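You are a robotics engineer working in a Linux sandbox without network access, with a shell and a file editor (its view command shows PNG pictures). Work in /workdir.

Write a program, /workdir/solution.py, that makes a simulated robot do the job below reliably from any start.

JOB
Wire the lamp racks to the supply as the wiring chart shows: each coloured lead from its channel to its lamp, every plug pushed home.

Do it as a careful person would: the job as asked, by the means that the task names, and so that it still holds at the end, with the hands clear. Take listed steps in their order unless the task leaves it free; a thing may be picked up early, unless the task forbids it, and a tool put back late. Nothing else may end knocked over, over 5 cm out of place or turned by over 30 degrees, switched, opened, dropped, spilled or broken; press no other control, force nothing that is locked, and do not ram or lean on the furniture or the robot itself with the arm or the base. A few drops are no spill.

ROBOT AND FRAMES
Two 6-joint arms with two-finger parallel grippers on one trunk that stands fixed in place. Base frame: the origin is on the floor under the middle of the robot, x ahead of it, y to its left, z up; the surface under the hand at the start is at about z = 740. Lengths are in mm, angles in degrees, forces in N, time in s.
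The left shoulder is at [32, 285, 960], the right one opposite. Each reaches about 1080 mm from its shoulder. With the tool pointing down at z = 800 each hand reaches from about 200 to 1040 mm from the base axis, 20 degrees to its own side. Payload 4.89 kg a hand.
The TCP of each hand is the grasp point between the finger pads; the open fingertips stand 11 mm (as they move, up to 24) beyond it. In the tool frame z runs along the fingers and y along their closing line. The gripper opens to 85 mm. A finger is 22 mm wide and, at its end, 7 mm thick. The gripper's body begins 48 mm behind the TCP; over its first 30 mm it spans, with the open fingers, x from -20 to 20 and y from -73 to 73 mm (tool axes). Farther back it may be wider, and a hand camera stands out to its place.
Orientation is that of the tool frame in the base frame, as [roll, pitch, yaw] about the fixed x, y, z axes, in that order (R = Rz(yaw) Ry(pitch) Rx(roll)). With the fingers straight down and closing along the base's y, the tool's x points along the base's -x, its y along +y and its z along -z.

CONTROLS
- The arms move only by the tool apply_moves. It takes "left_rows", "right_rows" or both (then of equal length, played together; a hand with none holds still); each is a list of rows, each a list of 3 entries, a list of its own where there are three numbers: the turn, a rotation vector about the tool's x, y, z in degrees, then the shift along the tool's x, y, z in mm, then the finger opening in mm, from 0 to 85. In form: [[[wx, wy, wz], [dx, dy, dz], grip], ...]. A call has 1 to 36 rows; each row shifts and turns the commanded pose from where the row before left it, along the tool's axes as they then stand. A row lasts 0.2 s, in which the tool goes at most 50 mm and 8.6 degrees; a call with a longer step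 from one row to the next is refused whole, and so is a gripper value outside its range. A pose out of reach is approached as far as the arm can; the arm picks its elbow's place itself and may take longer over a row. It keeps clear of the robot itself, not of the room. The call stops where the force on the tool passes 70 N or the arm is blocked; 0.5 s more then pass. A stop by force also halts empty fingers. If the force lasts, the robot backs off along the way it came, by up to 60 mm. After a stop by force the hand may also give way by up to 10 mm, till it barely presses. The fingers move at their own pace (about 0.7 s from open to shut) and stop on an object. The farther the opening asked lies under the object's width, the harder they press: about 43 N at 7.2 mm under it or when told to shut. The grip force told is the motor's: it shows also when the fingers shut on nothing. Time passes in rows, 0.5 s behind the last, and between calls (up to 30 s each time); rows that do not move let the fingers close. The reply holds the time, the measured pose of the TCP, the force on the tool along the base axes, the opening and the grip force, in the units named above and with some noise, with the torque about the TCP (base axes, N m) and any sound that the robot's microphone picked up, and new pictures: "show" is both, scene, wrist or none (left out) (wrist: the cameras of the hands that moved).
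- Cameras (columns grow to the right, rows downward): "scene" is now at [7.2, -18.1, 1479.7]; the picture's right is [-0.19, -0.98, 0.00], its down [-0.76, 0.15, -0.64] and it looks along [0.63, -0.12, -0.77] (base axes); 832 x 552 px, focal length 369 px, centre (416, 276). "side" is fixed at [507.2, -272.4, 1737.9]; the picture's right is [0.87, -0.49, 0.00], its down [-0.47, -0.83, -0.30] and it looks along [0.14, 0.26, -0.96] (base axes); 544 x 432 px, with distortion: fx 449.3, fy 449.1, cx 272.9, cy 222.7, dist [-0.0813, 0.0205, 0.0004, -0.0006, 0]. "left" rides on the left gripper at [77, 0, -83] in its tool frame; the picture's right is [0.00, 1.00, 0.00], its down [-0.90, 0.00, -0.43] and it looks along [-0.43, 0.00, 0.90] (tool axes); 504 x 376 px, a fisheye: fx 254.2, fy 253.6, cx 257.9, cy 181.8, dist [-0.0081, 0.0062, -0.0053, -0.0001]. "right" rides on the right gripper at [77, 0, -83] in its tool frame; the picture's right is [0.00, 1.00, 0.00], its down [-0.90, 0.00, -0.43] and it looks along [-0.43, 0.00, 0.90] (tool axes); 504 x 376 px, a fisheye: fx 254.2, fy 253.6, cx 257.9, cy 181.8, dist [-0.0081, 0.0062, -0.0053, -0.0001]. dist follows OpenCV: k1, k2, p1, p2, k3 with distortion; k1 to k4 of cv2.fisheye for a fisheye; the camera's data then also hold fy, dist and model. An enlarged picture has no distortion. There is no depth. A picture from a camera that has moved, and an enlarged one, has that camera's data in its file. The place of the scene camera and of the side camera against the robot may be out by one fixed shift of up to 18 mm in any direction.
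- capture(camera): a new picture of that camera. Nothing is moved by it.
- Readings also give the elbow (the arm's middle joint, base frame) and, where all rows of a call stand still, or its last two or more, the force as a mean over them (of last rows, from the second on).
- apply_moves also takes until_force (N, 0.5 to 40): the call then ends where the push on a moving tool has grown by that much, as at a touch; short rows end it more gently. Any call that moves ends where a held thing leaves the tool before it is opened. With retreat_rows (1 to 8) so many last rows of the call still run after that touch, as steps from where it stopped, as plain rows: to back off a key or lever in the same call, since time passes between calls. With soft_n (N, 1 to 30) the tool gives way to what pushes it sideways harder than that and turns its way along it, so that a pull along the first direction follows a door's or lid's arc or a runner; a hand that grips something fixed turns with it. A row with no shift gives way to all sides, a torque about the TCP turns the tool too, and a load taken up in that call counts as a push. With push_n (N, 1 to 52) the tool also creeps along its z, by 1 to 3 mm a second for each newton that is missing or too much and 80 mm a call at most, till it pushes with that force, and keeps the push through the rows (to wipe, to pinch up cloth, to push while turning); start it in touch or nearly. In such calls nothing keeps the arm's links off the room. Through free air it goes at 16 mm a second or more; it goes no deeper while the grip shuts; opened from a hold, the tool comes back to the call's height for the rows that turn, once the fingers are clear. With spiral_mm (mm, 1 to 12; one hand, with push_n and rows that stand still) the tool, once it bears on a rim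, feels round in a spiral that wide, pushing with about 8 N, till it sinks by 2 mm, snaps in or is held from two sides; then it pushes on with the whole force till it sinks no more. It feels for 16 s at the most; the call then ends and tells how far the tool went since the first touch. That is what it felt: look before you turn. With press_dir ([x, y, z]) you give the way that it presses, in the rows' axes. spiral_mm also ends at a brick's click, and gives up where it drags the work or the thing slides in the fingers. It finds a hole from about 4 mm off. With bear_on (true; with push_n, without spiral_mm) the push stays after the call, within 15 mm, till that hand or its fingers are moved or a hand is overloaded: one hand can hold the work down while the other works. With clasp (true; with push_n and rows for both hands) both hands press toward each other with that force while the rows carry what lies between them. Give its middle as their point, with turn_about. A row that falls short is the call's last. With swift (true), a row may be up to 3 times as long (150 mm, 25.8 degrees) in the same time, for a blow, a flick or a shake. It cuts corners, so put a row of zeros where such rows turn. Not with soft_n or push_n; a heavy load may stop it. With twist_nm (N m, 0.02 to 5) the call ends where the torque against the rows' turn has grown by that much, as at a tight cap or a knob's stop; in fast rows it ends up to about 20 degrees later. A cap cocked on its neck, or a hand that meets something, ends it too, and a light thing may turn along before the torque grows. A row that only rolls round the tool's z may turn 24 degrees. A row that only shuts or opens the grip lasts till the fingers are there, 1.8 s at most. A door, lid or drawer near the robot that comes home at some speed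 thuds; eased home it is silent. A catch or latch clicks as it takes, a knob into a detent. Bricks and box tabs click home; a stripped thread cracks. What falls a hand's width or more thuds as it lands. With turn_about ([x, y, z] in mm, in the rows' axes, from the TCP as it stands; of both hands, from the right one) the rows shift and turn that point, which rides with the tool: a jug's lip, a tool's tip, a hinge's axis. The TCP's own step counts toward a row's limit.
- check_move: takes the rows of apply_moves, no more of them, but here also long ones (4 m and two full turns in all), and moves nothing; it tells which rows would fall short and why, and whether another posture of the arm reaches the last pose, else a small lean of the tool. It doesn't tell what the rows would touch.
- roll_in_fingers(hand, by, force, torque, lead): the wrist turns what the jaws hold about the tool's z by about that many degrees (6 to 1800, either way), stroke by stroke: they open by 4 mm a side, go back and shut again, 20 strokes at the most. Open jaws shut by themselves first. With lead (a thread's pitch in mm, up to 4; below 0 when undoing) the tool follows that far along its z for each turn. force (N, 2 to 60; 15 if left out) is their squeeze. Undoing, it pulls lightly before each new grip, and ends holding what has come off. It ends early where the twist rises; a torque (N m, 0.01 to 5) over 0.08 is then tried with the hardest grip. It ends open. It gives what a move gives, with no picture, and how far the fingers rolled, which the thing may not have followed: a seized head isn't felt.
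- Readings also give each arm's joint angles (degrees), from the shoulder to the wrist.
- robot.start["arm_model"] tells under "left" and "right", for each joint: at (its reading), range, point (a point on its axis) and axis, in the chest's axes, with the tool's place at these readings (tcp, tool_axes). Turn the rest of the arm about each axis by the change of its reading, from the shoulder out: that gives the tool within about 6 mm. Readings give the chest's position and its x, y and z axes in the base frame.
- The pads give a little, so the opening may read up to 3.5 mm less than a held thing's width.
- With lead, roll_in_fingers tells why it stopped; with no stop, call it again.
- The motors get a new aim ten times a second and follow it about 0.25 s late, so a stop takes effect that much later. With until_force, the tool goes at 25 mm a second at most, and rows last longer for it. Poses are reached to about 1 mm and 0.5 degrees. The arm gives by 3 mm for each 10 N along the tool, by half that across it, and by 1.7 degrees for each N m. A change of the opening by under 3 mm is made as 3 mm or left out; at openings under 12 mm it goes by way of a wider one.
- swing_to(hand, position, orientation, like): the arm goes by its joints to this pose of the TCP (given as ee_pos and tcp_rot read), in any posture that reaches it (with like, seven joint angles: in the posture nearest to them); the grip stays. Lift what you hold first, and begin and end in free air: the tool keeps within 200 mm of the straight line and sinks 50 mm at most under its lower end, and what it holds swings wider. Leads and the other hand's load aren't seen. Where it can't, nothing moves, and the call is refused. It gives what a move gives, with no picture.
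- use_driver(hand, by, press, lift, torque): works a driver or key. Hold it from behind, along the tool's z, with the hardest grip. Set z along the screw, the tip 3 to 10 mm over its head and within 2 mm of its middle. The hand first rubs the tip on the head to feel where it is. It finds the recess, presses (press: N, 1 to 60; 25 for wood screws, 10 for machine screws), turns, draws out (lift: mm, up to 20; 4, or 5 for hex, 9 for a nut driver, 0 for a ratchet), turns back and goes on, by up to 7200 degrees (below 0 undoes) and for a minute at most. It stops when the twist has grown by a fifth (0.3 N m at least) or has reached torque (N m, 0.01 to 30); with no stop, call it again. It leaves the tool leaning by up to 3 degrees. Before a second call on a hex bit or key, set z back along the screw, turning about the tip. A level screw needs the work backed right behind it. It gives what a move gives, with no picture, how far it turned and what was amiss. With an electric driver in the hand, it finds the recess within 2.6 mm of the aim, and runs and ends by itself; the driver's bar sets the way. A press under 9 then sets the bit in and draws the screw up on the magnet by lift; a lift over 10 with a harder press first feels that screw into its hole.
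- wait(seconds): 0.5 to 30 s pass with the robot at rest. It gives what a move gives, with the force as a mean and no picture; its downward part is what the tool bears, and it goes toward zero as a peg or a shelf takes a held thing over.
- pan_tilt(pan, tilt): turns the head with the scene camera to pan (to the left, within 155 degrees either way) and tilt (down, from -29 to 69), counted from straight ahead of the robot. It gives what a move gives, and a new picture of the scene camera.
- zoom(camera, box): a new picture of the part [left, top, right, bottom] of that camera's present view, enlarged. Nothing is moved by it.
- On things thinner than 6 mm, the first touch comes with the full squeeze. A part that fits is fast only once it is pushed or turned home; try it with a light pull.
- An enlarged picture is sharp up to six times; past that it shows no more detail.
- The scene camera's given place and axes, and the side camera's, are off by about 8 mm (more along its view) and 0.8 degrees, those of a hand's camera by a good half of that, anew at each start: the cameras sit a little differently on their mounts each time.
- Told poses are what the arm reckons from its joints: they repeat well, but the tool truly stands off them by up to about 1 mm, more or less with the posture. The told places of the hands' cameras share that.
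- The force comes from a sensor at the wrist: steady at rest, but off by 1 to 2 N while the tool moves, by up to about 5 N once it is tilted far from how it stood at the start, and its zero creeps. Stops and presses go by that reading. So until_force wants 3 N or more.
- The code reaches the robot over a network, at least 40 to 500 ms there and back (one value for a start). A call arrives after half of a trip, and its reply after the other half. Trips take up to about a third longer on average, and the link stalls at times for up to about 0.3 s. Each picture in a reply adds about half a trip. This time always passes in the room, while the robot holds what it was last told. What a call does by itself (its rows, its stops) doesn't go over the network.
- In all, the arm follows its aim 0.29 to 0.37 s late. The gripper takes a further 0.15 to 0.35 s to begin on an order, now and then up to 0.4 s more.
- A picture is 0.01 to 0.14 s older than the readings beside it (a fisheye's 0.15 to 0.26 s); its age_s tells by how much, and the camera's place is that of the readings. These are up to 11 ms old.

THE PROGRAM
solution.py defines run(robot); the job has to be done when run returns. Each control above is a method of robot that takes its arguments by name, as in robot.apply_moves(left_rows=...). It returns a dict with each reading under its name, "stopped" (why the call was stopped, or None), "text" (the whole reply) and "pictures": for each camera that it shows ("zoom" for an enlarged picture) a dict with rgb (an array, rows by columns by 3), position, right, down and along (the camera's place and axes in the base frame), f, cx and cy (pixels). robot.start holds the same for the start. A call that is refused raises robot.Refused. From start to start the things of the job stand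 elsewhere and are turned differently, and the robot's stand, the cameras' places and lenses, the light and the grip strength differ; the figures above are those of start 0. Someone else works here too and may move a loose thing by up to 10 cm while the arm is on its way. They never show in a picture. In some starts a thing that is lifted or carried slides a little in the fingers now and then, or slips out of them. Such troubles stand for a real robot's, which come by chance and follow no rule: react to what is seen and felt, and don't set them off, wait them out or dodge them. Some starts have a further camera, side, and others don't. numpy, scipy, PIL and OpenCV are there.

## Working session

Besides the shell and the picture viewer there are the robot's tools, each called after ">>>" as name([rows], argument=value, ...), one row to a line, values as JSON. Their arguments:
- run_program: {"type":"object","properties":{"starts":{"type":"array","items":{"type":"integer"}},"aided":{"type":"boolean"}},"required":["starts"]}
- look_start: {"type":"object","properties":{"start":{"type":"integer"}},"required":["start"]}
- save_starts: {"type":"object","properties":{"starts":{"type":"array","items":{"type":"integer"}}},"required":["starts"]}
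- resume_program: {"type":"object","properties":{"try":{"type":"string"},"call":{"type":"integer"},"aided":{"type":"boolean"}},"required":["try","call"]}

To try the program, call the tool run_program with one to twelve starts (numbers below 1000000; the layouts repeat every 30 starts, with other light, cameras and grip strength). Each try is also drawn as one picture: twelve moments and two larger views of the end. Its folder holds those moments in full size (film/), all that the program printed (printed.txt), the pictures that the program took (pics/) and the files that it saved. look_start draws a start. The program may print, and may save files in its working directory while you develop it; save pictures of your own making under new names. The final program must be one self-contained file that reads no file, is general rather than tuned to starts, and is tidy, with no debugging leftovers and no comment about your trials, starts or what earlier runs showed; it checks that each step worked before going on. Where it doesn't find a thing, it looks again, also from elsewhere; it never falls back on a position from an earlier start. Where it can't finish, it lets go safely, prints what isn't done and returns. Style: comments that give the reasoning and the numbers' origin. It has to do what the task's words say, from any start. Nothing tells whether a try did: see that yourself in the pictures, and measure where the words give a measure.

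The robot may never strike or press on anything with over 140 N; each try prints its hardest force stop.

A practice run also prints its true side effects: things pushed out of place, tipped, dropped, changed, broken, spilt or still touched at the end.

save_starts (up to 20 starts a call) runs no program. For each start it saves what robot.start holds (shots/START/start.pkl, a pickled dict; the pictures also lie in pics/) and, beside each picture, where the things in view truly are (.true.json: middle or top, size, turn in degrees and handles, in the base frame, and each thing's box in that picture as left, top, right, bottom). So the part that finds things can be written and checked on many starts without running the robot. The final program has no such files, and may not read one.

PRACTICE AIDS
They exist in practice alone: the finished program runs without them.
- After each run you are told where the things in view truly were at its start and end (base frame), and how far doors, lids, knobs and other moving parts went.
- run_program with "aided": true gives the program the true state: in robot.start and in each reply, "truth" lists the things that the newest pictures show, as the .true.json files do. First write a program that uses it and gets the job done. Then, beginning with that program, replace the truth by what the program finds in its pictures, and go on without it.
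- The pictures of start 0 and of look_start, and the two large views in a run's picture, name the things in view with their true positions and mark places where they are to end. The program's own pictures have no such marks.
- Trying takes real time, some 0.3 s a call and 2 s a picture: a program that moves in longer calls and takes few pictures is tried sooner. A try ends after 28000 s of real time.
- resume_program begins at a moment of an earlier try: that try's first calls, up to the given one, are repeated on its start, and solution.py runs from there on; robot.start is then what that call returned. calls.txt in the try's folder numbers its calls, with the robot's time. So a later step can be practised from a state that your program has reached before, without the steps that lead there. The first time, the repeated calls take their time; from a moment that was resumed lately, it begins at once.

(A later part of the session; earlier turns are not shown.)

>>> run_program(starts=[51,44,42,48,53,55,49,59,33,37,38,50])

```text
start 51: the program ran to its end; ended at 854 s after 355 calls; force stops 0; side effects: none; picture: runs/021_start51/film.png
truly, at the start (base frame, mm): red lead middle [505.0, 97.0, 743.0]; red plug middle [619.0, 116.0, 746.0], turned -95.0 degrees; red plug middle [615.0, 60.0, 746.0], turned -95.0 degrees; yellow lead middle [622.0, 151.0, 743.0]; yellow plug middle [735.0, 147.0, 746.0], turned -101.0 degrees; yellow plug middle [725.0, 93.0, 746.0], turned -101.0 degrees; blue lead middle [584.0, -42.0, 743.0]; blue plug middle [695.0, -12.0, 746.0], turned -89.0 degrees; blue plug middle [697.0, -68.0, 746.0], turned -89.0 degrees; green lead middle [522.0, -288.0, 743.0]; green plug middle [604.0, -206.0, 746.0],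 turned -59.0 degrees; green plug middle [632.0, -254.0, 746.0], turned -59.0 degrees; white lead middle [604.0, -129.0, 743.0]; white plug middle [717.0, -104.0, 746.0], turned -92.0 degrees; white plug middle [715.0, -160.0, 746.0], turned -92.0 degrees; black lead middle [613.0, -333.0, 743.0]
truly, at the end (base frame, mm): red lead middle [667.0, 137.0, 765.0]; red plug middle [766.0, 235.0, 788.0], turned -90.0 degrees; red plug middle [766.0, 40.0, 788.0], turned -90.0 degrees; yellow lead middle [659.0, 65.0, 766.0]; yellow plug middle [766.0, 125.0, 788.0], turned -90.0 degrees; yellow plug middle [766.0, -4.0, 788.0], turned -90.0 degrees; blue lead middle [672.0, 67.0, 767.0]; blue plug middle [766.0, 180.0, 788.0], turned -90.0 degrees; blue plug middle [766.0, -48.0, 788.0], turned -90.0 degrees; green lead middle [663.0, -180.0, 766.0]; green plug middle [766.0, -92.0, 788.0], turned -90.0 degrees; green plug middle [766.0, -265.0, 788.0], turned -90.0 degrees; white lead middle [674.0, -251.0, 770.0]; white plug middle [765.0, -137.0, 788.0], turned -88.0 degrees; white plug middle [766.0, -375.0, 788.0], turned -91.0 degrees; black lead middle [661.0, -249.0, 763.0]
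All twelve plugs are home.

start 44: the program ran to its end; ended at 735 s after 305 calls; force stops 0; side effects: none; picture: runs/021_start44/film.png
truly, at the start (base frame, mm): red lead middle [655.0, 217.0, 743.0]; red plug middle [771.0, 216.0, 746.0], turned -105.0 degrees; red plug middle [756.0, 162.0, 746.0], turned -105.0 degrees; yellow lead middle [660.0, 329.0, 743.0]; yellow plug middle [769.0, 368.0, 746.0], turned -84.0 degrees; yellow plug middle [774.0, 312.0, 746.0], turned -84.0 degrees; blue lead middle [601.0, 69.0, 743.0]; blue plug middle [706.0, 118.0, 746.0], turned -79.0 degrees; blue plug middle [716.0, 63.0, 746.0], turned -79.0 degrees; green lead middle [648.0, -114.0, 743.0]; green plug middle [761.0, -92.0, 746.0], turned -93.0 degrees; green plug middle [758.0, -148.0, 746.0], turned -93.0 degrees; white lead middle [641.0, -34.0, 743.0]; white plug middle [748.0, 9.0, 746.0], turned -82.0 degrees; white plug middle [756.0, -47.0, 746.0], turned -82.0 degrees; black lead middle [569.0, -176.0, 743.0]
truly, at the end (base frame, mm): red lead middle [716.0, 237.0, 766.0]; red plug middle [816.0, 335.0, 788.0], turned -90.0 degrees; red plug middle [816.0, 140.0, 788.0], turned -90.0 degrees; yellow lead middle [711.0, 169.0, 774.0]; yellow plug middle [815.0, 225.0, 788.0], turned -90.0 degrees; yellow plug middle [816.0, 96.0, 788.0], turned -91.0 degrees; blue lead middle [720.0, 171.0, 777.0]; blue plug middle [816.0, 280.0, 788.0], turned -90.0 degrees; blue plug middle [816.0, 52.0, 788.0], turned -90.0 degrees; green lead middle [717.0, -76.0, 772.0]; green plug middle [815.0, 8.0, 788.0], turned -89.0 degrees; green plug middle [816.0, -165.0, 788.0], turned -90.0 degrees; white lead middle [725.0, -153.0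, 767.0]; white plug middle [816.0, -36.0, 788.0], turned -90.0 degrees; white plug middle [816.0, -275.0, 788.0], turned -90.0 degrees; black lead middle [710.0, -147.0, 765.0]
All twelve plugs are home.

start 42: the program ran to its end; ended at 765 s after 314 calls; force stops 0; side effects: none; picture: runs/021_start42/film.png
truly, at the start (base frame, mm): red lead middle [587.0, 174.0, 744.0]; red plug middle [702.0, 187.0, 746.0], turned -98.0 degrees; red plug middle [695.0, 132.0, 746.0], turned -98.0 degrees; yellow lead middle [545.0, 300.0, 743.0]; yellow plug middle [655.0, 263.0, 746.0], turned -123.0 degrees; yellow plug middle [625.0, 216.0, 746.0], turned -123.0 degrees; blue lead middle [665.0, 141.0, 743.0]; blue plug middle [778.0, 165.0, 746.0], turned -92.0 degrees; blue plug middle [776.0, 109.0, 746.0], turned -92.0 degrees; green lead middle [607.0, -143.0, 743.0]; green plug middle [720.0, -167.0, 746.0], turned -114.0 degrees; green plug middle [696.0, -217.0, 746.0], turned -119.0 degrees; white lead middle [580.0, -48.0, 743.0]; white plug middle [699.0, -36.0, 746.0], turned -91.0 degrees; white plug middle [681.0, -88.0, 746.0], turned -98.0 degrees; black lead middle [657.0, -280.0, 743.0]
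truly, at the end (base frame, mm): red lead middle [716.0, 188.0, 765.0]; red plug middle [816.0, 285.0, 787.0], turned -90.0 degrees; red plug middle [816.0, 90.0, 788.0], turned -90.0 degrees; yellow lead middle [709.0, 110.0, 765.0]; yellow plug middle [816.0, 175.0, 788.0], turned -90.0 degrees; yellow plug middle [816.0, 46.0, 788.0], turned -90.0 degrees; blue lead middle [723.0, 116.0, 765.0]; blue plug middle [816.0, 230.0, 788.0], turned -90.0 degrees; blue plug middle [816.0, 2.0, 788.0], turned -90.0 degrees; green lead middle [714.0, -131.0, 765.0]; green plug middle [816.0, -42.0, 788.0], turned -90.0 degrees; green plug middle [816.0, -215.0, 788.0], turned -90.0 degrees; white lead middle [723.0, -206.0, 772.0]; white plug middle [816.0, -86.0, 788.0], turned -89.0 degrees; white plug middle [816.0, -325.0, 788.0], turned -90.0 degrees; black lead middle [710.0, -199.0, 764.0]
All twelve plugs are home.

start 48: the program ran to its end; ended at 799 s after 328 calls; force stops 0; side effects: none; picture: runs/021_start48/film.png
truly, at the start (base frame, mm): red lead middle [597.0, 87.0, 743.0]; red plug middle [697.0, 146.0, 747.0], turned -74.0 degrees; red plug middle [712.0, 92.0, 746.0], turned -74.0 degrees; yellow lead middle [685.0, 137.0, 743.0]; yellow plug middle [794.0, 177.0, 746.0], turned -84.0 degrees; yellow plug middle [800.0, 122.0, 746.0], turned -84.0 degrees; blue lead middle [655.0, -30.0, 743.0]; blue plug middle [743.0, 45.0, 746.0], turned -63.0 degrees; blue plug middle [768.0, -5.0, 746.0], turned -63.0 degrees; green lead middle [639.0, -197.0, 743.0]; green plug middle [740.0, -141.0, 746.0], turned -75.0 degrees; green plug middle [755.0, -195.0, 746.0], turned -75.0 degrees; white lead middle [732.0, -92.0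, 743.0]; white plug middle [845.0, -72.0, 746.0], turned -94.0 degrees; white plug middle [841.0, -128.0, 746.0], turned -94.0 degrees; black lead middle [686.0, -293.0, 743.0]
truly, at the end (base frame, mm): red lead middle [766.0, 188.0, 765.0]; red plug middle [866.0, 285.0, 788.0], turned -90.0 degrees; red plug middle [866.0, 90.0, 788.0], turned -90.0 degrees; yellow lead middle [759.0, 110.0, 767.0]; yellow plug middle [866.0, 175.0, 788.0], turned -90.0 degrees; yellow plug middle [866.0, 46.0, 788.0], turned -90.0 degrees; blue lead middle [772.0, 116.0, 768.0]; blue plug middle [866.0, 230.0, 787.0], turned -89.0 degrees; blue plug middle [866.0, 2.0, 788.0], turned -90.0 degrees; green lead middle [764.0, -128.0, 765.0]; green plug middle [866.0, -42.0, 788.0], turned -90.0 degrees; green plug middle [866.0, -215.0, 788.0], turned -90.0 degrees; white lead middle [773.0, -208.0, 768.0]; white plug middle [866.0, -87.0, 788.0], turned -89.0 degrees; white plug middle [866.0, -325.0, 787.0], turned -91.0 degrees; black lead middle [760.0, -198.0, 765.0]
All twelve plugs are home.

start 53: the program ran to its end; ended at 1015 s after 403 calls; force stops 0; side effects: none; picture: runs/021_start53/film.png
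truly, at the start (base frame, mm): red lead middle [610.0, 169.0, 743.0]; red plug middle [721.0, 137.0, 746.0], turned -120.0 degrees; red plug middle [693.0, 89.0, 746.0], turned -120.0 degrees; yellow lead middle [646.0, 264.0, 743.0]; yellow plug middle [760.0, 286.0, 746.0], turned -93.0 degrees; yellow plug middle [756.0, 230.0, 746.0], turned -93.0 degrees; blue lead middle [586.0, 35.0, 743.0]; blue plug middle [701.0, 30.0, 746.0], turned -106.0 degrees; blue plug middle [685.0, -24.0, 746.0], turned -106.0 degrees; green lead middle [617.0, -196.0, 743.0]; green plug middle [733.0, -202.0, 746.0], turned -107.0 degrees; green plug middle [716.0, -255.0, 746.0], turned -107.0 degrees; white lead middle [660.0, -52.0, 744.0]; white plug middle [760.0, -14.0, 746.0], turned -74.0 degrees; white plug middle [776.0, -68.0, 746.0], turned -74.0 degrees; black lead middle [665.0, -366.0, 743.0]
truly, at the end (base frame, mm): red lead middle [716.0, 138.0, 766.0]; red plug middle [816.0, 235.0, 788.0], turned -90.0 degrees; red plug middle [816.0, 40.0, 788.0], turned -90.0 degrees; yellow lead middle [709.0, 61.0, 766.0]; yellow plug middle [816.0, 125.0, 788.0], turned -90.0 degrees; yellow plug middle [816.0, -4.0, 788.0], turned -90.0 degrees; blue lead middle [729.0, 62.0, 801.0]; blue plug middle [816.0, -48.0, 788.0], turned 89.0 degrees; blue plug middle [816.0, 180.0, 788.0], turned -89.0 degrees; green lead middle [717.0, -158.0, 765.0]; green plug middle [816.0, -92.0, 788.0], turned -90.0 degrees; green plug middle [815.0, -264.0, 788.0], turned -93.0 degrees; white lead middle [755.0, -264.0, 784.0]; white plug middle [816.0, -136.0, 788.0], turned -89.0 degrees; white plug middle [816.0, -375.0, 788.0], turned -89.0 degrees; black lead middle [711.0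, -250.0, 764.0]
All twelve plugs are home.

start 55: the program ran to its end; ended at 722 s after 308 calls; force stops 0; side effects: none; picture: runs/021_start55/film.png
truly, at the start (base frame, mm): red lead middle [615.0, 162.0, 744.0]; red plug middle [730.0, 175.0, 746.0], turned -97.0 degrees; red plug middle [722.0, 121.0, 746.0], turned -98.0 degrees; yellow lead middle [566.0, 191.0, 743.0]; yellow plug middle [649.0, 273.0, 746.0], turned -59.0 degrees; yellow plug middle [676.0, 224.0, 747.0], turned -60.0 degrees; blue lead middle [627.0, -8.0, 743.0]; blue plug middle [710.0, 77.0, 746.0], turned -59.0 degrees; blue plug middle [735.0, 25.0, 746.0], turned -56.0 degrees; green lead middle [576.0, -181.0, 743.0]; green plug middle [692.0, -181.0, 746.0], turned -104.0 degrees; green plug middle [678.0, -235.0, 746.0], turned -104.0 degrees; white lead middle [601.0, -99.0, 743.0]; white plug middle [702.0, -59.0, 746.0], turned -82.0 degrees; white plug middle [720.0, -101.0, 746.0], turned -81.0 degrees; black lead middle [597.0, -322.0, 743.0]
truly, at the end (base frame, mm): red lead middle [721.0, 184.0, 774.0]; red plug middle [816.0, 285.0, 788.0], turned 90.0 degrees; red plug middle [816.0, 90.0, 788.0], turned 89.0 degrees; yellow lead middle [721.0, 145.0, 765.0]; yellow plug middle [816.0, 175.0, 788.0], turned -91.0 degrees; yellow plug middle [816.0, 46.0, 788.0], turned -91.0 degrees; blue lead middle [721.0, 117.0, 771.0]; blue plug middle [816.0, 230.0, 788.0], turned -90.0 degrees; blue plug middle [816.0, 2.0, 788.0], turned -89.0 degrees; green lead middle [714.0, -131.0, 765.0]; green plug middle [816.0, -42.0, 788.0], turned -90.0 degrees; green plug middle [816.0, -215.0, 788.0], turned -90.0 degrees; white lead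 middle [725.0, -202.0, 768.0]; white plug middle [816.0, -86.0, 788.0], turned -90.0 degrees; white plug middle [816.0, -325.0, 788.0], turned -90.0 degrees; black lead middle [710.0, -200.0, 766.0]
All twelve plugs are home.

start 49: the program ran to its end; ended at 764 s after 335 calls; force stops 0; side effects: none; picture: runs/021_start49/film.png
truly, at the start (base frame, mm): red lead middle [635.0, 124.0, 744.0]; red plug middle [748.0, 154.0, 746.0], turned -86.0 degrees; red plug middle [745.0, 99.0, 746.0], turned -88.0 degrees; yellow lead middle [543.0, 120.0, 739.0]; yellow plug middle [651.0, 169.0, 746.0], turned -77.0 degrees; yellow plug middle [656.0, 110.0, 747.0], turned -82.0 degrees; blue lead middle [706.0, 103.0, 743.0]; blue plug middle [818.0, 128.0, 746.0], turned -91.0 degrees; blue plug middle [817.0, 72.0, 746.0], turned -91.0 degrees; green lead middle [662.0, -180.0, 743.0]; green plug middle [776.0, -193.0, 746.0], turned -111.0 degrees; green plug middle [757.0, -246.0, 746.0], turned -111.0 degrees; white lead middle [730.0, -59.0, 743.0]; white plug middle [845.0, -63.0, 746.0], turned -107.0 degrees; white plug middle [829.0, -117.0, 746.0], turned -107.0 degrees; black lead middle [719.0, -340.0, 743.0]
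truly, at the end (base frame, mm): red lead middle [766.0, 131.0, 763.0]; red plug middle [866.0, 234.0, 788.0], turned -89.0 degrees; red plug middle [865.0, 40.0, 787.0], turned -90.0 degrees; yellow lead middle [759.0, 59.0, 766.0]; yellow plug middle [866.0, 125.0, 788.0], turned -90.0 degrees; yellow plug middle [866.0, -4.0, 788.0], turned -90.0 degrees; blue lead middle [773.0, 66.0, 765.0]; blue plug middle [866.0, 180.0, 788.0], turned -90.0 degrees; blue plug middle [866.0, -49.0, 788.0], turned -88.0 degrees; green lead middle [763.0, -179.0, 764.0]; green plug middle [866.0, -92.0, 788.0], turned -90.0 degrees; green plug middle [866.0, -265.0, 788.0], turned -91.0 degrees; white lead middle [773.0, -256.0, 772.0]; white plug middle [866.0, -136.0, 788.0], turned -89.0 degrees; white plug middle [866.0, -375.0, 788.0], turned -91.0 degrees; black lead middle [760.0, -250.0, 765.0]
All twelve plugs are home.

start 59: the program ran to its end; ended at 869 s after 390 calls; force stops 0; side effects: none; picture: runs/021_start59/film.png
truly, at the start (base frame, mm): red lead middle [649.0, 39.0, 743.0]; red plug middle [732.0, 120.0, 746.0], turned -60.0 degrees; red plug middle [759.0, 71.0, 747.0], turned -63.0 degrees; yellow lead middle [619.0, 236.0, 743.0]; yellow plug middle [734.0, 242.0, 746.0], turned -101.0 degrees; yellow plug middle [724.0, 187.0, 746.0], turned -101.0 degrees; blue lead middle [717.0, 27.0, 744.0]; blue plug middle [830.0, -3.0, 746.0], turned -119.0 degrees; blue plug middle [801.0, -51.0, 746.0], turned -118.0 degrees; green lead middle [639.0, -300.0, 743.0]; green plug middle [728.0, -227.0, 747.0], turned -65.0 degrees; green plug middle [752.0, -278.0, 746.0], turned -65.0 degrees; white lead middle [741.0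, -227.0, 743.0]; white plug middle [832.0, -156.0, 746.0], turned -66.0 degrees; white plug middle [854.0, -207.0, 746.0], turned -66.0 degrees; black lead middle [590.0, -332.0, 744.0]
truly, at the end (base frame, mm): red lead middle [775.0, 135.0, 775.0]; red plug middle [866.0, 235.0, 788.0], turned -90.0 degrees; red plug middle [865.0, 40.0, 788.0], turned -90.0 degrees; yellow lead middle [765.0, 78.0, 808.0]; yellow plug middle [866.0, 125.0, 788.0], turned -90.0 degrees; yellow plug middle [865.0, -4.0, 787.0], turned -89.0 degrees; blue lead middle [772.0, 71.0, 766.0]; blue plug middle [866.0, 180.0, 788.0], turned -90.0 degrees; blue plug middle [866.0, -48.0, 788.0], turned -91.0 degrees; green lead middle [764.0, -184.0, 764.0]; green plug middle [866.0, -93.0, 788.0], turned -89.0 degrees; green plug middle [866.0, -265.0, 788.0], turned -89.0 degrees; white lead middle [775.0, -253.0, 767.0]; white plug middle [866.0, -136.0, 787.0], turned -91.0 degrees; white plug middle [866.0, -375.0, 788.0], turned -90.0 degrees; black lead middle [760.0, -250.0, 766.0]
All twelve plugs are home.

start 33: the program ran to its end; ended at 823 s after 344 calls; force stops 0; side effects: none; picture: runs/021_start33/film.png
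truly, at the start (base frame, mm): red lead middle [548.0, 64.0, 743.0]; red plug middle [650.0, 119.0, 746.0], turned -76.0 degrees; red plug middle [664.0, 65.0, 746.0], turned -76.0 degrees; yellow lead middle [507.0, 184.0, 743.0]; yellow plug middle [604.0, 247.0, 746.0], turned -71.0 degrees; yellow plug middle [622.0, 194.0, 746.0], turned -71.0 degrees; blue lead middle [619.0, 13.0, 743.0]; blue plug middle [739.0, 26.0, 746.0], turned -115.0 degrees; blue plug middle [715.0, -25.0, 746.0], turned -115.0 degrees; green lead middle [619.0, -279.0, 743.0]; green plug middle [727.0, -238.0, 746.0], turned -83.0 degrees; green plug middle [733.0, -294.0, 746.0], turned -83.0 degrees; white lead middle [536.0, -126.0, 743.0]; white plug middle [640.0, -77.0, 746.0], turned -79.0 degrees; white plug middle [651.0, -132.0, 746.0], turned -79.0 degrees; black lead middle [639.0, -484.0, 743.0]
truly, at the end (base frame, mm): red lead middle [667.0, 137.0, 765.0]; red plug middle [766.0, 235.0, 788.0], turned -90.0 degrees; red plug middle [766.0, 40.0, 788.0], turned -90.0 degrees; yellow lead middle [660.0, 50.0, 773.0]; yellow plug middle [766.0, 125.0, 788.0], turned -90.0 degrees; yellow plug middle [765.0, -4.0, 787.0], turned -90.0 degrees; blue lead middle [672.0, 59.0, 770.0]; blue plug middle [766.0, 180.0, 788.0], turned -89.0 degrees; blue plug middle [766.0, -48.0, 788.0], turned -90.0 degrees; green lead middle [663.0, -179.0, 766.0]; green plug middle [766.0, -92.0, 788.0], turned -90.0 degrees; green plug middle [766.0, -265.0, 788.0], turned -90.0 degrees; white lead middle [672.0, -255.0, 771.0]; white plug middle [766.0, -136.0, 788.0], turned -90.0 degrees; white plug middle [766.0, -375.0, 787.0], turned -91.0 degrees; black lead middle [660.0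, -249.0, 765.0]
All twelve plugs are home.

start 37: the program ran to its end; ended at 921 s after 374 calls; force stops 0; side effects: none; picture: runs/021_start37/film.png
truly, at the start (base frame, mm): red lead middle [675.0, 48.0, 743.0]; red plug middle [788.0, 68.0, 746.0], turned -94.0 degrees; red plug middle [784.0, 12.0, 746.0], turned -94.0 degrees; yellow lead middle [567.0, 117.0, 742.0]; yellow plug middle [675.0, 158.0, 746.0], turned -83.0 degrees; yellow plug middle [682.0, 103.0, 746.0], turned -83.0 degrees; blue lead middle [664.0, -33.0, 743.0]; blue plug middle [778.0, -49.0, 746.0], turned -112.0 degrees; blue plug middle [757.0, -101.0, 746.0], turned -112.0 degrees; green lead middle [628.0, -273.0, 743.0]; green plug middle [743.0, -281.0, 746.0], turned -108.0 degrees; green plug middle [726.0, -334.0, 747.0], turned -108.0 degrees; white lead middle [669.0, -158.0, 743.0]; white plug middle [785.0, -150.0, 746.0], turned -100.0 degrees; white plug middle [775.0, -205.0, 746.0], turned -100.0 degrees; black lead middle [733.0, -375.0, 743.0]
truly, at the end (base frame, mm): red lead middle [767.0, 88.0, 766.0]; red plug middle [866.0, 185.0, 788.0], turned -90.0 degrees; red plug middle [866.0, -10.0, 788.0], turned -90.0 degrees; yellow lead middle [759.0, 9.0, 766.0]; yellow plug middle [866.0, 75.0, 788.0], turned -90.0 degrees; yellow plug middle [866.0, -54.0, 788.0], turned -90.0 degrees; blue lead middle [772.0, 17.0, 767.0]; blue plug middle [866.0, 130.0, 788.0], turned -90.0 degrees; blue plug middle [866.0, -98.0, 788.0], turned -90.0 degrees; green lead middle [767.0, -212.0, 769.0]; green plug middle [866.0, -142.0, 788.0], turned -90.0 degrees; green plug middle [866.0, -315.0, 788.0], turned -90.0 degrees; white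 lead middle [773.0, -305.0, 771.0]; white plug middle [866.0, -186.0, 788.0], turned -90.0 degrees; white plug middle [866.0, -425.0, 788.0], turned -90.0 degrees; black lead middle [762.0, -308.0, 765.0]
All twelve plugs are home.

start 38: the program ran to its end; ended at 728 s after 302 calls; force stops 0; side effects: none; picture: runs/021_start38/film.png
truly, at the start (base frame, mm): red lead middle [602.0, 70.0, 743.0]; red plug middle [712.0, 106.0, 746.0], turned -86.0 degrees; red plug middle [716.0, 51.0, 746.0], turned -86.0 degrees; yellow lead middle [718.0, 155.0, 743.0]; yellow plug middle [808.0, 225.0, 746.0], turned -63.0 degrees; yellow plug middle [834.0, 176.0, 746.0], turned -63.0 degrees; blue lead middle [717.0, -18.0, 743.0]; blue plug middle [815.0, 44.0, 746.0], turned -72.0 degrees; blue plug middle [832.0, -9.0, 746.0], turned -72.0 degrees; green lead middle [619.0, -157.0, 744.0]; green plug middle [734.0, -148.0, 746.0], turned -99.0 degrees; green plug middle [724.0, -203.0, 746.0], turned -100.0 degrees; white lead middle [692.0, -149.0, 743.0]; white plug middle [805.0, -124.0, 746.0], turned -92.0 degrees; white plug middle [803.0, -180.0, 746.0], turned -92.0 degrees; black lead middle [677.0, -277.0, 743.0]
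truly, at the end (base frame, mm): red lead middle [767.0, 178.0, 766.0]; red plug middle [866.0, 285.0, 788.0], turned -90.0 degrees; red plug middle [866.0, 90.0, 788.0], turned -90.0 degrees; yellow lead middle [774.0, 142.0, 761.0]; yellow plug middle [866.0, 175.0, 788.0], turned -90.0 degrees; yellow plug middle [865.0, 45.0, 788.0], turned -89.0 degrees; blue lead middle [771.0, 115.0, 770.0]; blue plug middle [866.0, 230.0, 788.0], turned -90.0 degrees; blue plug middle [866.0, 2.0, 788.0], turned -90.0 degrees; green lead middle [764.0, -134.0, 764.0]; green plug middle [866.0, -42.0, 788.0], turned -90.0 degrees; green plug middle [866.0, -215.0, 788.0], turned -90.0 degrees; white lead middle [774.0, -203.0, 768.0]; white plug middle [866.0, -86.0, 788.0], turned -90.0 degrees; white plug middle [866.0, -325.0, 787.0], turned -92.0 degrees; black lead middle [761.0, -196.0, 764.0]
All twelve plugs are home.

start 50: the program ran to its end; ended at 977 s after 406 calls; force stops 0; side effects: none; picture: runs/021_start50/film.png
truly, at the start (base frame, mm): red lead middle [474.0, 102.0, 742.0]; red plug middle [585.0, 131.0, 746.0], turned -89.0 degrees; red plug middle [586.0, 75.0, 746.0], turned -89.0 degrees; yellow lead middle [581.0, 299.0, 743.0]; yellow plug middle [684.0, 352.0, 746.0], turned -77.0 degrees; yellow plug middle [697.0, 297.0, 746.0], turned -77.0 degrees; blue lead middle [553.0, 43.0, 744.0]; blue plug middle [650.0, 101.0, 746.0], turned -72.0 degrees; blue plug middle [667.0, 48.0, 746.0], turned -72.0 degrees; green lead middle [577.0, -89.0, 744.0]; green plug middle [690.0, -113.0, 746.0], turned -117.0 degrees; green plug middle [665.0, -163.0, 746.0], turned -116.0 degrees; white lead middle [563.0,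 -85.0, 745.0]; white plug middle [650.0, -9.0, 747.0], turned -64.0 degrees; white plug middle [677.0, -60.0, 747.0], turned -66.0 degrees; black lead middle [617.0, -249.0, 743.0]
truly, at the end (base frame, mm): red lead middle [666.0, 238.0, 768.0]; red plug middle [766.0, 335.0, 788.0], turned -90.0 degrees; red plug middle [766.0, 140.0, 788.0], turned -90.0 degrees; yellow lead middle [659.0, 160.0, 765.0]; yellow plug middle [766.0, 225.0, 788.0], turned -90.0 degrees; yellow plug middle [766.0, 96.0, 788.0], turned -90.0 degrees; blue lead middle [672.0, 167.0, 765.0]; blue plug middle [766.0, 280.0, 788.0], turned -90.0 degrees; blue plug middle [766.0, 52.0, 788.0], turned -90.0 degrees; green lead middle [685.0, -87.0, 772.0]; green plug middle [765.0, 8.0, 788.0], turned -89.0 degrees; green plug middle [766.0, -165.0, 788.0], turned -90.0 degrees; white lead middle [704.0, -133.0, 782.0]; white plug middle [766.0, -36.0, 788.0], turned 89.0 degrees; white plug middle [765.0, -275.0, 788.0], turned 88.0 degrees; black lead middle [662.0, -152.0, 766.0]
All twelve plugs are home.
```

```bash
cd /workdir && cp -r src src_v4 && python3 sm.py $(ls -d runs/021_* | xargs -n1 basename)
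```

```text
021_start33 [343|819s] sq (41.2, 42.3) All twelve plugs are home.
    gre4@31:+ greD@50:+ bla6@73:+ blaE@92:r+ whiF@117:T whiF@134:r+ whi5@155:r+ yel2@176:+ yelC@195:+ red1@214:r+ redA@234:+ bluB@253:TffK bluB@268:+ blu3@287:Tuu blu3@304:T blu3@317:+
    gaps first 2:0.6 | last 2:0.6 | n 12
021_start37 [373|917s] sq (31.7, 35.1) All twelve plugs are home.
    redA@33:+ red1@53:+ bluB@75:+ blu3@95:+ yel2@117:+ yelC@137:+ gre4@157:+ greD@176:ra+ whiF@198:+ whi5@217:T whi5@230:ra+ blaE@252:h bla6@261:r-P blaE@290:TffK blaE@305:+ppp
    gaps first 5:0.8 D:0.7 | last | n 33
021_start38 [301|723s] sq (34.4, 35.5) All twelve plugs are home.
    yel2@29:+ yelC@49:+ redA@71:r+ red1@92:+ bluB@114:h blu3@128:+ bluB@148:r+ gre4@170:+ greD@189:+ whiF@208:-P whi5@235:+ bla6@254:r+ blaE@274:+
    gaps first | last | n 12
021_start42 [313|760s] sq (34.3, 35.2) All twelve plugs are home.
    gre4@29:+ greD@48:+ bla6@71:+ blaE@90:+ whiF@113:r+ whi5@134:ra+ blu3@156:+ bluB@175:+ yel2@194:+ yelC@213:+ redA@232:r-p red1@261:+f+p
    gaps first A:4.2 6:0.7 | last | n 22
021_start44 [304|730s] sq (40.2, 41.2) All twelve plugs are home.
    yel2@29:+u yelC@51:+ red1@73:+u redA@95:Tuu redA@112:+ bluB@134:r+u blu3@158:+ gre4@178:+ greD@197:+ whiF@216:+ whi5@235:+ bla6@254:r+uf blaE@277:+
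    gaps first C:0.5 4:0.6 | last C:0.5 4:0.6 | n 12
021_start48 [327|794s] sq (33.0, 34.2) All twelve plugs are home.
    yel2@31:+ yelC@51:+ redA@73:ra redA@91:+ red1@111:+ bluB@133:+ blu3@153:+ gre4@173:r+ greD@194:+ whiF@213:+ whi5@232:T whi5@245:r+ bla6@266:+ blaE@285:TffK blaE@300:+
    gaps first | last | n 12
021_start49 [334|759s] sq (28.5, 29.6) All twelve plugs are home.
    gre4@31:+ greD@50:+ bla6@73:+ blaE@92:+ whiF@115:+ whi5@134:T whi5@147:+ redA@167:+ red1@186:T red1@199:r+ bluB@220:+ blu3@239:TffK blu3@254:-P yel2@281:-P yelC@308:+
    gaps first | last | n 12
021_start50 [405|972s] sq (39.2, 40.6) All twelve plugs are home.
    bluB@33:+ blu3@53:+ yel2@75:+ yelC@95:+ redA@117:r+ red1@139:ra+ gre4@161:+ greD@180:+ bla6@199:+ blaE@218:+ whiF@237:a+ whi5@261:TffK whi5@276:TffK whi5@293:TfoK bla6@318:TffKu bla6@335:h bla6@345:T bla6@358:+ whi5@377:r+
    gaps first 6:inf | last 4:0.6 F:0.7 | n 23
021_start51 [354|850s] sq (42.4, 43.6) All twelve plugs are home.
    bla6@33:+ blaE@52:+ whiF@75:+ whi5@94:+ yel2@117:+ yelC@137:+ gre4@159:r red1@176:+ redA@196:+ bluB@218:+ blu3@238:+ greD@258:r gre4@270:T gre4@283:+ greD@302:h greD@312:T greD@325:ra+
    gaps first 5:0.6 | last 5:0.6 | n 12
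021_start53 [402|1010s] sq (36.3, 37.4) All twelve plugs are home.
    gre4@33:+ greD@52:+ bla6@75:--P blaE@108:+ yel2@131:+ yelC@151:+ redA@173:+ red1@193:r+ whi5@216:r+ whiF@237:TffK whiF@252:T bluB@268:+ blu3@287:a+ whiF@312:?T whiF@327:ra whiF@341:TffK whiF@356:r+p
    gaps first 4:0.8 D:0.7 | last D:0.6 | n 22
021_start55 [307|717s] sq (35.2, 36.6) All twelve plugs are home.
    yel2@29:+ yelC@49:+ red1@71:r+ redA@92:r+ bluB@116:+ blu3@136:+ gre4@156:+ greD@175:+ whiF@194:+ whi5@213:+u bla6@234:-p blaE@261:++
    gaps first 6:3.6 | last | n 24
021_start59 [389|864s] sq (43.7, 44.5) All twelve plugs are home.
    gre4@31:+ greD@50:+ whiF@73:+ whi5@92:+u bla6@117:+ blaE@136:+ yel2@156:+ yelC@175:+ redA@194:+ red1@213:r+ blu3@234:+ bluB@253:T bluB@266:Tuuuuuu bluB@291:? bluB@297:?T bluB@312:Tuuuuuuuuuu bluB@344:+up
    gaps first C:0.9 1:0.6 5:0.5 | last | n 24
```

```bash
cd /workdir && cat sm.py show.py lg.sh build.py src/z_dev.py; ls runs/021_start53 runs/021_start53/film
```

```text
# summary of runs: python3 sm.py 018 019
import sys,glob,re
for d in sorted(sum([glob.glob(f'runs/{a}*') for a in sys.argv[1:]],[])):
    try: L=open(d+'/log.txt').read().splitlines()
    except OSError: continue
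    if not L: print(d,"empty"); continue
    ev=[];cur=None
    for l in L:
        n=l.split('|')[0][1:]
        m=re.search(r'===== (\w+) (\w)',l)
        if m: cur=[f'{m[1][:3]}{m[2]}@{n}:']; ev.append(cur); continue
        if cur is None: continue
        b=l.split('] ',1)[1].strip()
        if b.startswith('tow '): cur.append('T')
        elif b=='close': cur.append('?')
        elif b=='forked': cur.append('K')
        elif b.startswith('touch') and float(b.split()[1])>2.5: cur.append('h')
        elif b.startswith('touch') and ' run_in 0' not in b: cur.append('r')
        elif b.startswith('down again'): cur.append('a')
        elif b.startswith('grip ') and abs(float(b.split()[1])-13)>=.8: cur.append('g')
        elif b.startswith('pushed'): cur.append('+' if b.endswith('True') else '-')
        elif b.startswith('pressed'): cur.append('P' if b.endswith('True') else 'p')
        elif 'left the tool' in b: cur.append('S')
        elif 'passed its limit' in b: cur.append('!!')
        elif b.startswith('move') and ('7.0}' in b) and ' st ' in b: cur.append('f')
        elif b.startswith('move') and ('5}' in b) and ' st ' in b and '240.' in b: cur.append('u')
        if 'heard: pop' in b: cur.append('o')
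    sq=[float(l.split()[3]) for l in L if l.split()[1:2]==['grip']]
    print(d[5:],L[-1].split()[0],'sq',(min(sq),max(sq)) if sq else'',open(d+'/printed.txt').read().strip()[-80:]); print('   ',' '.join(''.join(e) for e in ev))
    g=[(l.split()[2],float(l.split()[3])) for l in L if l.split()[1:2]==['check']]
    print('    gaps first',*[f'{s}:{x:.1f}' for s,x in g[:12] if x>=.5],'| last',*[f'{s}:{x:.1f}' for s,x in g[-12:] if x>=.5],'| n',len(g))
import json,pickle,sys,glob,os
from mont import mont
exec(''.join(l for n in('a_head','b_station','c_leads') for l in open(f'src/{n}.py') if not l.rstrip().endswith('# dev')))
def load(run):
    V=pickle.load(open(run+'/views.pkl','rb'))
    F=sorted(glob.glob(run+'/pics/*_zoom.png'),key=lambda f:int(os.path.basename(f).split('_')[0]))
    F=[f for f in F if abs(json.load(open(f[:-3]+'json'))['position'][2]-1480)>80]
    if len(F)!=len(V): print('pics',len(F),'views',len(V))
    for d,f in zip(V,F):
        if True:
            d['view']=View(dict(d['meta'],rgb=cv2.imread(f)[...,::-1]),d['position'],d['axes'])
    return [d for d in V if 'view' in d]
def draw(d,size=None):
    v=d['view']; im=v.rgb.copy()
    if d.get('plug'):
        p=Plug(**d['plug'])
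        for u in v.project(p.outline(v.position)[0]): cv2.circle(im,tuple(np.int32(np.round(u))),1,(0,255,255),-1)
    if size: im=cv2.resize(im,(size,size),interpolation=cv2.INTER_AREA)
    cv2.putText(im,f"{d['call']} {d.get('tag','')}",(4,16),0,.55,(255,255,0),2)
    return im
if __name__=='__main__':
    run=sorted(glob.glob('runs/'+sys.argv[1]+'*'))[-1]; V=load(run); sel=sys.argv[2]
    lo,hi=(int(sys.argv[3]),int(sys.argv[4])) if len(sys.argv)>4 else (0,9999)
    V=[d for d in V if (sel=='all' or d.get('tag') in sel.split(',')) and lo<=d['call']<=hi][:24]
    n=len(V); cols=4 if n<=8 else 5 if n<=15 else 6; size=min(504,1800//cols)
    mont([draw(d,size) for d in V],min(cols,n),'v/a.png'); print(run,n)
#!/bin/bash
# lg.sh RUN [from to]
d=$(ls -d runs/$1* | tail -1); f=$d/log.txt; [ -f $f ] || f=$d/printed.txt
sed -E "s/F changed by as much as was asked; the co?m?m?a?n?/asked/; s/'until_force': //; s/ \((left|right) hand\)//; s/ +/ /g; s/ \[\]$//; s/\[ /[/g" $f | awk -v a=${2:-0} -v b=${3:-99999} '{n=substr($1,2)+0; if(n>=a&&n<=b) print}' | grep -v "{3} st.*asked" | cut -c1-${W:-170}
import sys,glob,pickle,base64,os
mode=sys.argv[1] if len(sys.argv)>1 else 'dev'
s=''.join(open(f).read() for f in sorted(glob.glob('src/[a-y]_*.py')))
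if mode=='final': s=''.join(l for l in s.splitlines(True) if not l.rstrip().endswith('# dev')).rstrip()+'\n'
else:
    if mode in('probe','resume'):
        run=sorted(glob.glob('runs/'+sys.argv[2]+'*'))[-1]; call=int(sys.argv[3])
        V=pickle.load(open(run+'/views.pkl','rb'))
        st=None
        if os.path.exists(run+'/states.pkl'):
            S=pickle.load(open(run+'/states.pkl','rb')); k=max([c for c in S if c<=call],default=None); st=S.get(k); print('state of call',k,'of',sorted(S))
        S0=pickle.load(open('shots/0/start.pkl','rb'))
        hands={d['hand']:dict(origin=d['origin'],frame=d['frame'],cam=d['cam']) for d in V}
        meta={h:dict(S0['pictures'][h],rgb=None) for h in('left','right')}
        s+='\nimport pickle,base64\nRESUME=pickle.loads(base64.b64decode(%r))\n'%base64.b64encode(pickle.dumps(dict(arm_model=S0['arm_model'],hands=hands,meta=meta,state=st,call=call,mode=mode)))
        if mode=='probe': s+=open(sys.argv[4]).read()+'\n'
    else: s+='\nRESUME=None\n'
    s+='\n'+open('src/z_dev.py').read()
compile(s,'solution.py','exec')
open('solution.py','w').write(s); print(len(s.splitlines()),'lines')
import pickle
np.set_printoptions(precision=1, suppress=True, linewidth=200)
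DEV = {"calls": 0, "views": [], "time": 0.0, "tag": "", "truth": None}
LOG = open('log.txt', 'w')
def dev(*a):
    print(f"[{DEV['calls']}|{DEV['time']:.0f}s]", *[round(float(x), 2) if isinstance(x, (float, np.floating)) else x for x in a], file=LOG, flush=True)
def dev_move(hand, position, astray, options):
    r = hand.reply
    extra = [l for l in r["text"].split("\n") if not l.startswith(("left", "right", "time", "chest", "head pan", "stops so far"))]
    if astray and np.linalg.norm(hand.told()[0] - position) > 4 and not r["stopped"] or extra or r["stopped"] and options.get("until_force", 0) not in (3,) and options.get("until_force", 0) < 10:
        dev("   move", hand.name[0], hand.pose()[0], "aim", (position - hand.origin) @ hand.frame, "F", hand.force(), "op", hand.opening(), "ASTRAY" if astray else "", options, (r["stopped"] or "").replace("the force on the tool","F").replace("stopped in row","st")[:60], [e[:150] for e in extra if not e.startswith("stopped")])
def dev_view(hand, view):
    DEV["views"].append(dict(call=DEV["calls"], hand=hand.name, position=view.position, axes=view.axes, pose=hand.pose(), opening=hand.opening(), origin=hand.origin, frame=hand.frame, cam=(hand.camera.position, hand.camera.axes), truth=DEV["truth"], meta={k: v for k, v in view.picture.items() if k != "rgb"}))
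def dev_tag(tag, **k):
    DEV["views"][-1].update(tag=tag, **{a: (vars(b) if isinstance(b, Plug) else b) for a, b in k.items()})
class DevRobot:
    def __init__(s, robot):
        s.r = robot; s.start = robot.start; s.Refused = robot.Refused
    def __getattr__(s, n):
        f = getattr(s.r, n)
        def g(**k):
            DEV["calls"] += 1
            r = f(**k)
            DEV["time"] = r.get("time", DEV["time"]); DEV["truth"] = r.get("truth", DEV["truth"])
            return r
        return g
def dev_state(job):
    DEV.setdefault("states", {})[DEV["calls"]] = pickle.loads(pickle.dumps(dict(job={k: v for k, v in vars(job).items() if k not in ("robot", "hands")}, hands={h.name: dict(aim=h.aim, order=h.order) for h in job.hands})))
_run = run
def run(robot):
    robot = DevRobot(robot)
    try:
        if not RESUME:
            return _run(robot)
        DEV["calls"] = RESUME["call"]
        robot.start = dict(robot.start, arm_model=RESUME['arm_model'], pictures={h: dict(m, rgb=np.zeros((376, 504, 3), np.uint8)) for h, m in RESUME["meta"].items()})
        job = Job(robot)
        job.chart = dict(red=("1", "A"), yellow=("2", "C"), blue=("3", "B"), green=("4", "D"), white=("5", "F"), black=("6", "E"))
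        for h in job.hands:
            d = RESUME["hands"].get(h.name)
            if d:
                h.origin, h.frame, h.camera = d["origin"], d["frame"], View(h.camera.picture, *d["cam"])
            h.order = 85.0 if h.opening() > 80 else 0.0 if robot.start[h.name + "_gripper_force"] > 10 else h.opening()
        if RESUME["state"]:
            vars(job).update(RESUME["state"]["job"])
        if RESUME["mode"] == "probe":
            probe(job, *job.hands)
        else:
            job.wire(); print(job.shortfalls())
    finally:
        pickle.dump(DEV["views"], open("views.pkl", "wb"))
        pickle.dump(DEV.get("states", {}), open("states.pkl", "wb"))
runs/021_start53:
calls.txt
film
film.png
log.txt
pics
printed.txt
solution.py
states.pkl
views.pkl

runs/021_start53/film:
00_0s.png
01_36s.png
02_76s.png
03_115s.png
04_169s.png
05_243s.png
06_303s.png
07_428s.png
08_598s.png
09_738s.png
10_866s.png
11_1015s.png
```

View /workdir/runs/021_start59/film.png

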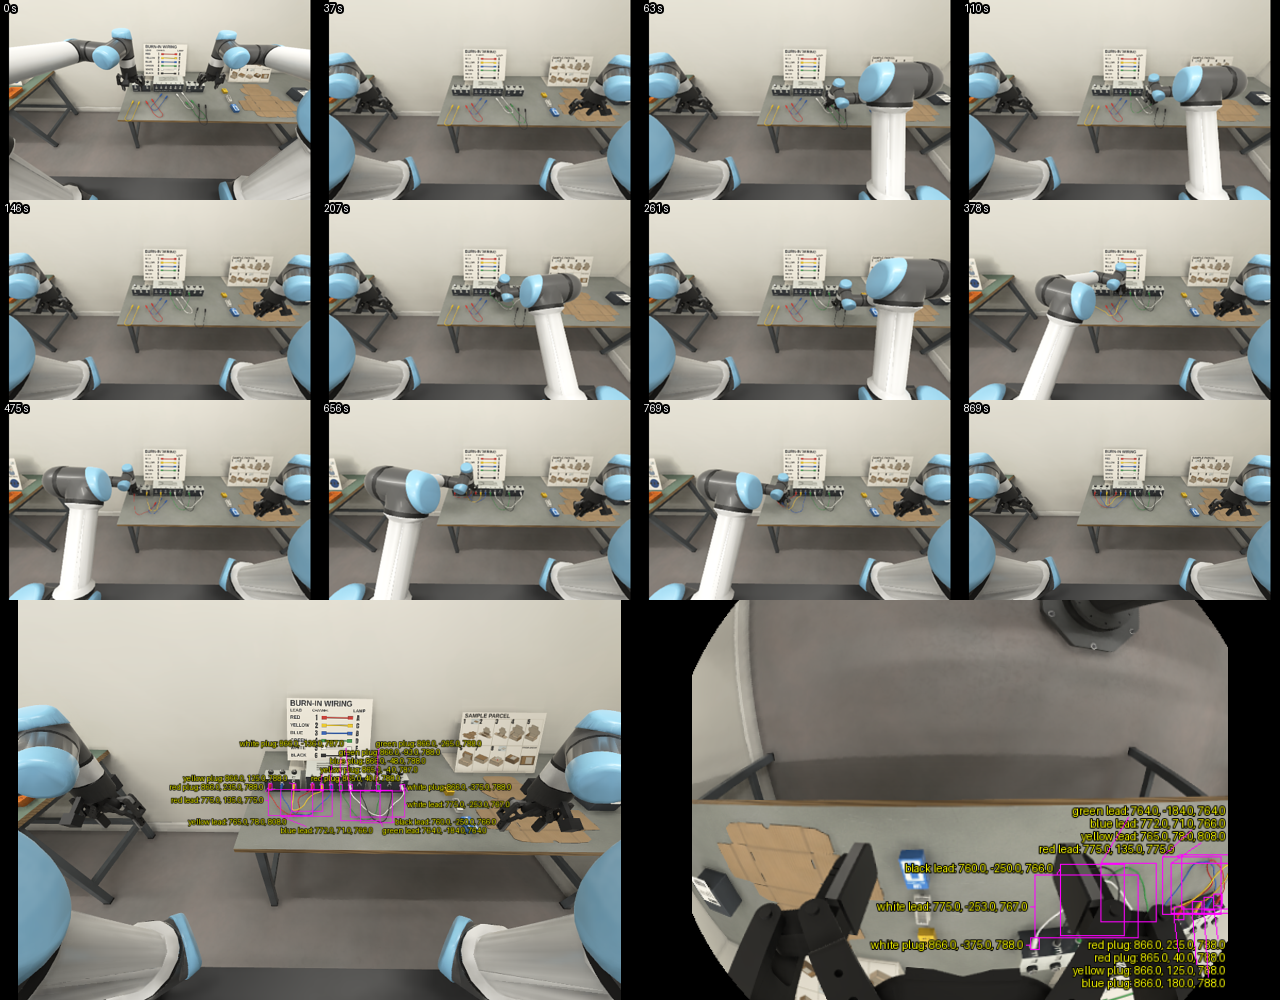

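```bash
cd /workdir && W=190 ./lg.sh 021_start59 250 372 | grep -v "check "
```

```text
[253|586s] option blue B [-17. 81.2] -50 0.93 None -283
[253|586s] ===== blue B
[255|589s] close [-15.4 80.4 6.5] -48.84 [1.0, 0.68]
[255|589s] grips [] tows [24, 27, 28] tries 0
[255|589s] tow [-75.5 138.3 2. ] -28.84 0 15.0 0.0 by [-70. 0. 0.] 0.0 aside [-17.5 -30.3 0. ]
[259|598s] touch 0.47 lean 0 run_in 0.0 cost 24.0
[262|605s] towed 2.0
[266|618s] option blue B [-21.2 89.5] -28 0.84 None -129
[266|618s] ===== blue B
[268|621s] close [-22. 90.5 6.4] -29.19 [0.92, 0.66]
[268|621s] grips [] tows [54, 54, 55] tries 1
[268|621s] tow [-51.3 107.8 2. ] -3.19 22 39.7 117.0 by [-35. 60.6 0. ] 0.0 aside [-6.1 34.5 0. ]
[272|631s] touch -1.54 lean 22 run_in 0.0 cost 58.3
[275|638s] towed 2.5
[277|643s] move l [-88.5 168.2 93.8] aim [-70. 168.9 240. ] F [-1.1 0.6 0.5] op 41.5 ASTRAY {5} st 12: asked
[279|646s] move l [-95.1 179.6 111.8] aim [-70. 178.8 240. ] F [-0.2 -0.3 -0.9] op 41.5 ASTRAY {5} st 6: asked
[281|649s] move l [-82.8 168.5 123.2] aim [-70. 169. 240.] F [0.3 -0.1 -1.9] op 41.5 ASTRAY {5} st 5: asked
[283|652s] move l [-68.3 166.9 129.7] aim [-70. 167.3 240. ] F [-0.5 -1.2 -2.9] op 41.5 ASTRAY {5} st 4: asked
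[285|654s] move l [-68.1 152.2 133.3] aim [-70. 152.3 240. ] F [-0.6 -0. -3.4] op 41.5 ASTRAY {5} st 3: asked
[287|657s] move l [-83.5 151.8 135.6] aim [-70. 152.3 240. ] F [-1.4 0.4 0.5] op 41.5 ASTRAY {5} st 3: asked
[291|665s] option blue B [-16.5 157.2] -2 0.8 None -284
[291|665s] ===== blue B
[293|667s] close
[295|669s] close [-14.8 157.8 6.5] 178.72 [0.55, 0.68]
[295|669s] grips [] tows [] tries 0
[297|671s] option blue B [-16.5 157.2] -2 0.8 None -134
[297|671s] ===== blue B
[299|673s] close
[299|673s] grips [] tows [11, 12, 12] tries 1
[299|673s] tow [-50.5 158.8 2. ] -4.0 22 15.0 0.0 by [-65.8 23.9 0. ] 0.0 aside [-6.1 -34.5 0. ]
[303|682s] touch 0.56 lean 22 run_in 0.0 cost 10.6
[306|689s] towed 2.5
[312|704s] option blue B [-69. 190.5] 16 1.0 (152, 12, -45) -231
[312|704s] ===== blue B
[314|706s] close [-69.6 190.2 6.5] 14.8 [0.74, 0.5]
[314|706s] grips [(123, 12, 0), (133, 22, 0), (135, 12, 15), (136, 12, -15)] tows [36, 39, 42] tries 0
[314|706s] tow [-92.8 184. 2. ] 14.8 0 27.0 107.0 by [-25. 43.3 0. ] -0.0 aside [-17.5 30.3 0. ]
[318|715s] touch -0.03 lean 0 run_in 0.0 cost 35.7
[321|722s] towed 12.8
[323|729s] move l [-90.8 226.8 149.6] aim [-70. 227.2 240. ] F [-0.1 -0.4 -1.8] op 29.2 ASTRAY {5} st 21: asked
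[325|732s] move l [-78.4 216.8 159.3] aim [-70. 216.9 240. ] F [0.3 -0.9 -2.9] op 29.2 ASTRAY {5} st 5: asked
[327|734s] move l [-69.5 205.8 163.3] aim [-70. 205.7 240. ] F [-0.7 -0.3 -1.3] op 29.2 ASTRAY {5} st 3: asked
[329|737s] move l [-77.2 193.4 166.6] aim [-70. 193.2 240. ] F [-0.8 0.2 0.1] op 29.2 ASTRAY {5} st 3: asked
[331|740s] move l [-83.5 200.6 185.4] aim [-70. 201.1 240. ] F [0. -0.4 -2.6] op 29.2 ASTRAY {5} st 7: asked
[333|743s] move l [-71.8 192.1 190.1] aim [-70. 191.8 240. ] F [-0.3 -0.1 -3.7] op 29.2 ASTRAY {5} st 4: asked
[335|746s] move l [-61.3 184.9 192.4] aim [-70. 184.4 240. ] F [0.2 0.5 -4.7] op 29.2 ASTRAY {5} st 3: asked
[337|748s] move l [-59.7 193.5 194. ] aim [-70. 193. 240.] F [0.2 0.1 -4.5] op 29.2 ASTRAY {5} st 3: asked
[339|750s] move l [-60.1 195.8 195. ] aim [-70. 195.6 240. ] F [0.2 -0.3 -6.3] op 29.2 ASTRAY {5} st 3: asked
[341|752s] move l [-60.2 190.2 194.8] aim [-70. 190.2 240. ] F [-0.1 0.9 -5.9] op 29.2 ASTRAY {5} st 3: asked
[344|755s] option blue B [-99.2 233.2] 42 1.0 (0, 12, 0) -601
[344|755s] ===== blue B
[346|758s] close [-99.8 234.5 6.5] 42.38 [1.0, 0.68]
[346|758s] grips [(0, 12, 0), (6, 12, -15), (6, 12, 15), (10, 12, -25)] tows [0, 4, 4] tries 0
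[350|767s] touch 0.29 lean 12 run_in 0 cost 0.0
[352|769s] down [-99.8 234.7 6.3] 42.51 -1.25 1.0
[353|770s] grip 12.8 43.9
[357|779s] before [-4. 0. 20.4] moved [0.1 0.1 -0.2] -0.84 -0.24 0.71 hole [0. 0.2 -0.8] 0.94
[359|787s] move l [-21.9 250. 66.7] aim [-11.8 250.1 67.3] F [-29.9 3.2 2.7] op 12.8 ASTRAY {30.0} ['heard: snap']
[359|787s] pushed 30.0 [14.2 0.2 0. ] [-29.9 3.2 2.7] True
[361|791s] move l [-16.7 249.7 72.3] aim [-70. 250. 240.] F [-5.6 0.2 2.4] op 20.5 ASTRAY {5} st 3: asked
[365|802s] press [9.3 -0.1 0.1] -1.13 3.12 1.0
[370|815s] move l [-41.5 194.3 62.1] aim [-13.9 195. 62.6] F [-5.5 1.9 2.6] op 7.5 ASTRAY {40} st 15: asked
[370|815s] pressed [-41.5 194.3 62.1] [-5.5 1.9 2.6] False
```

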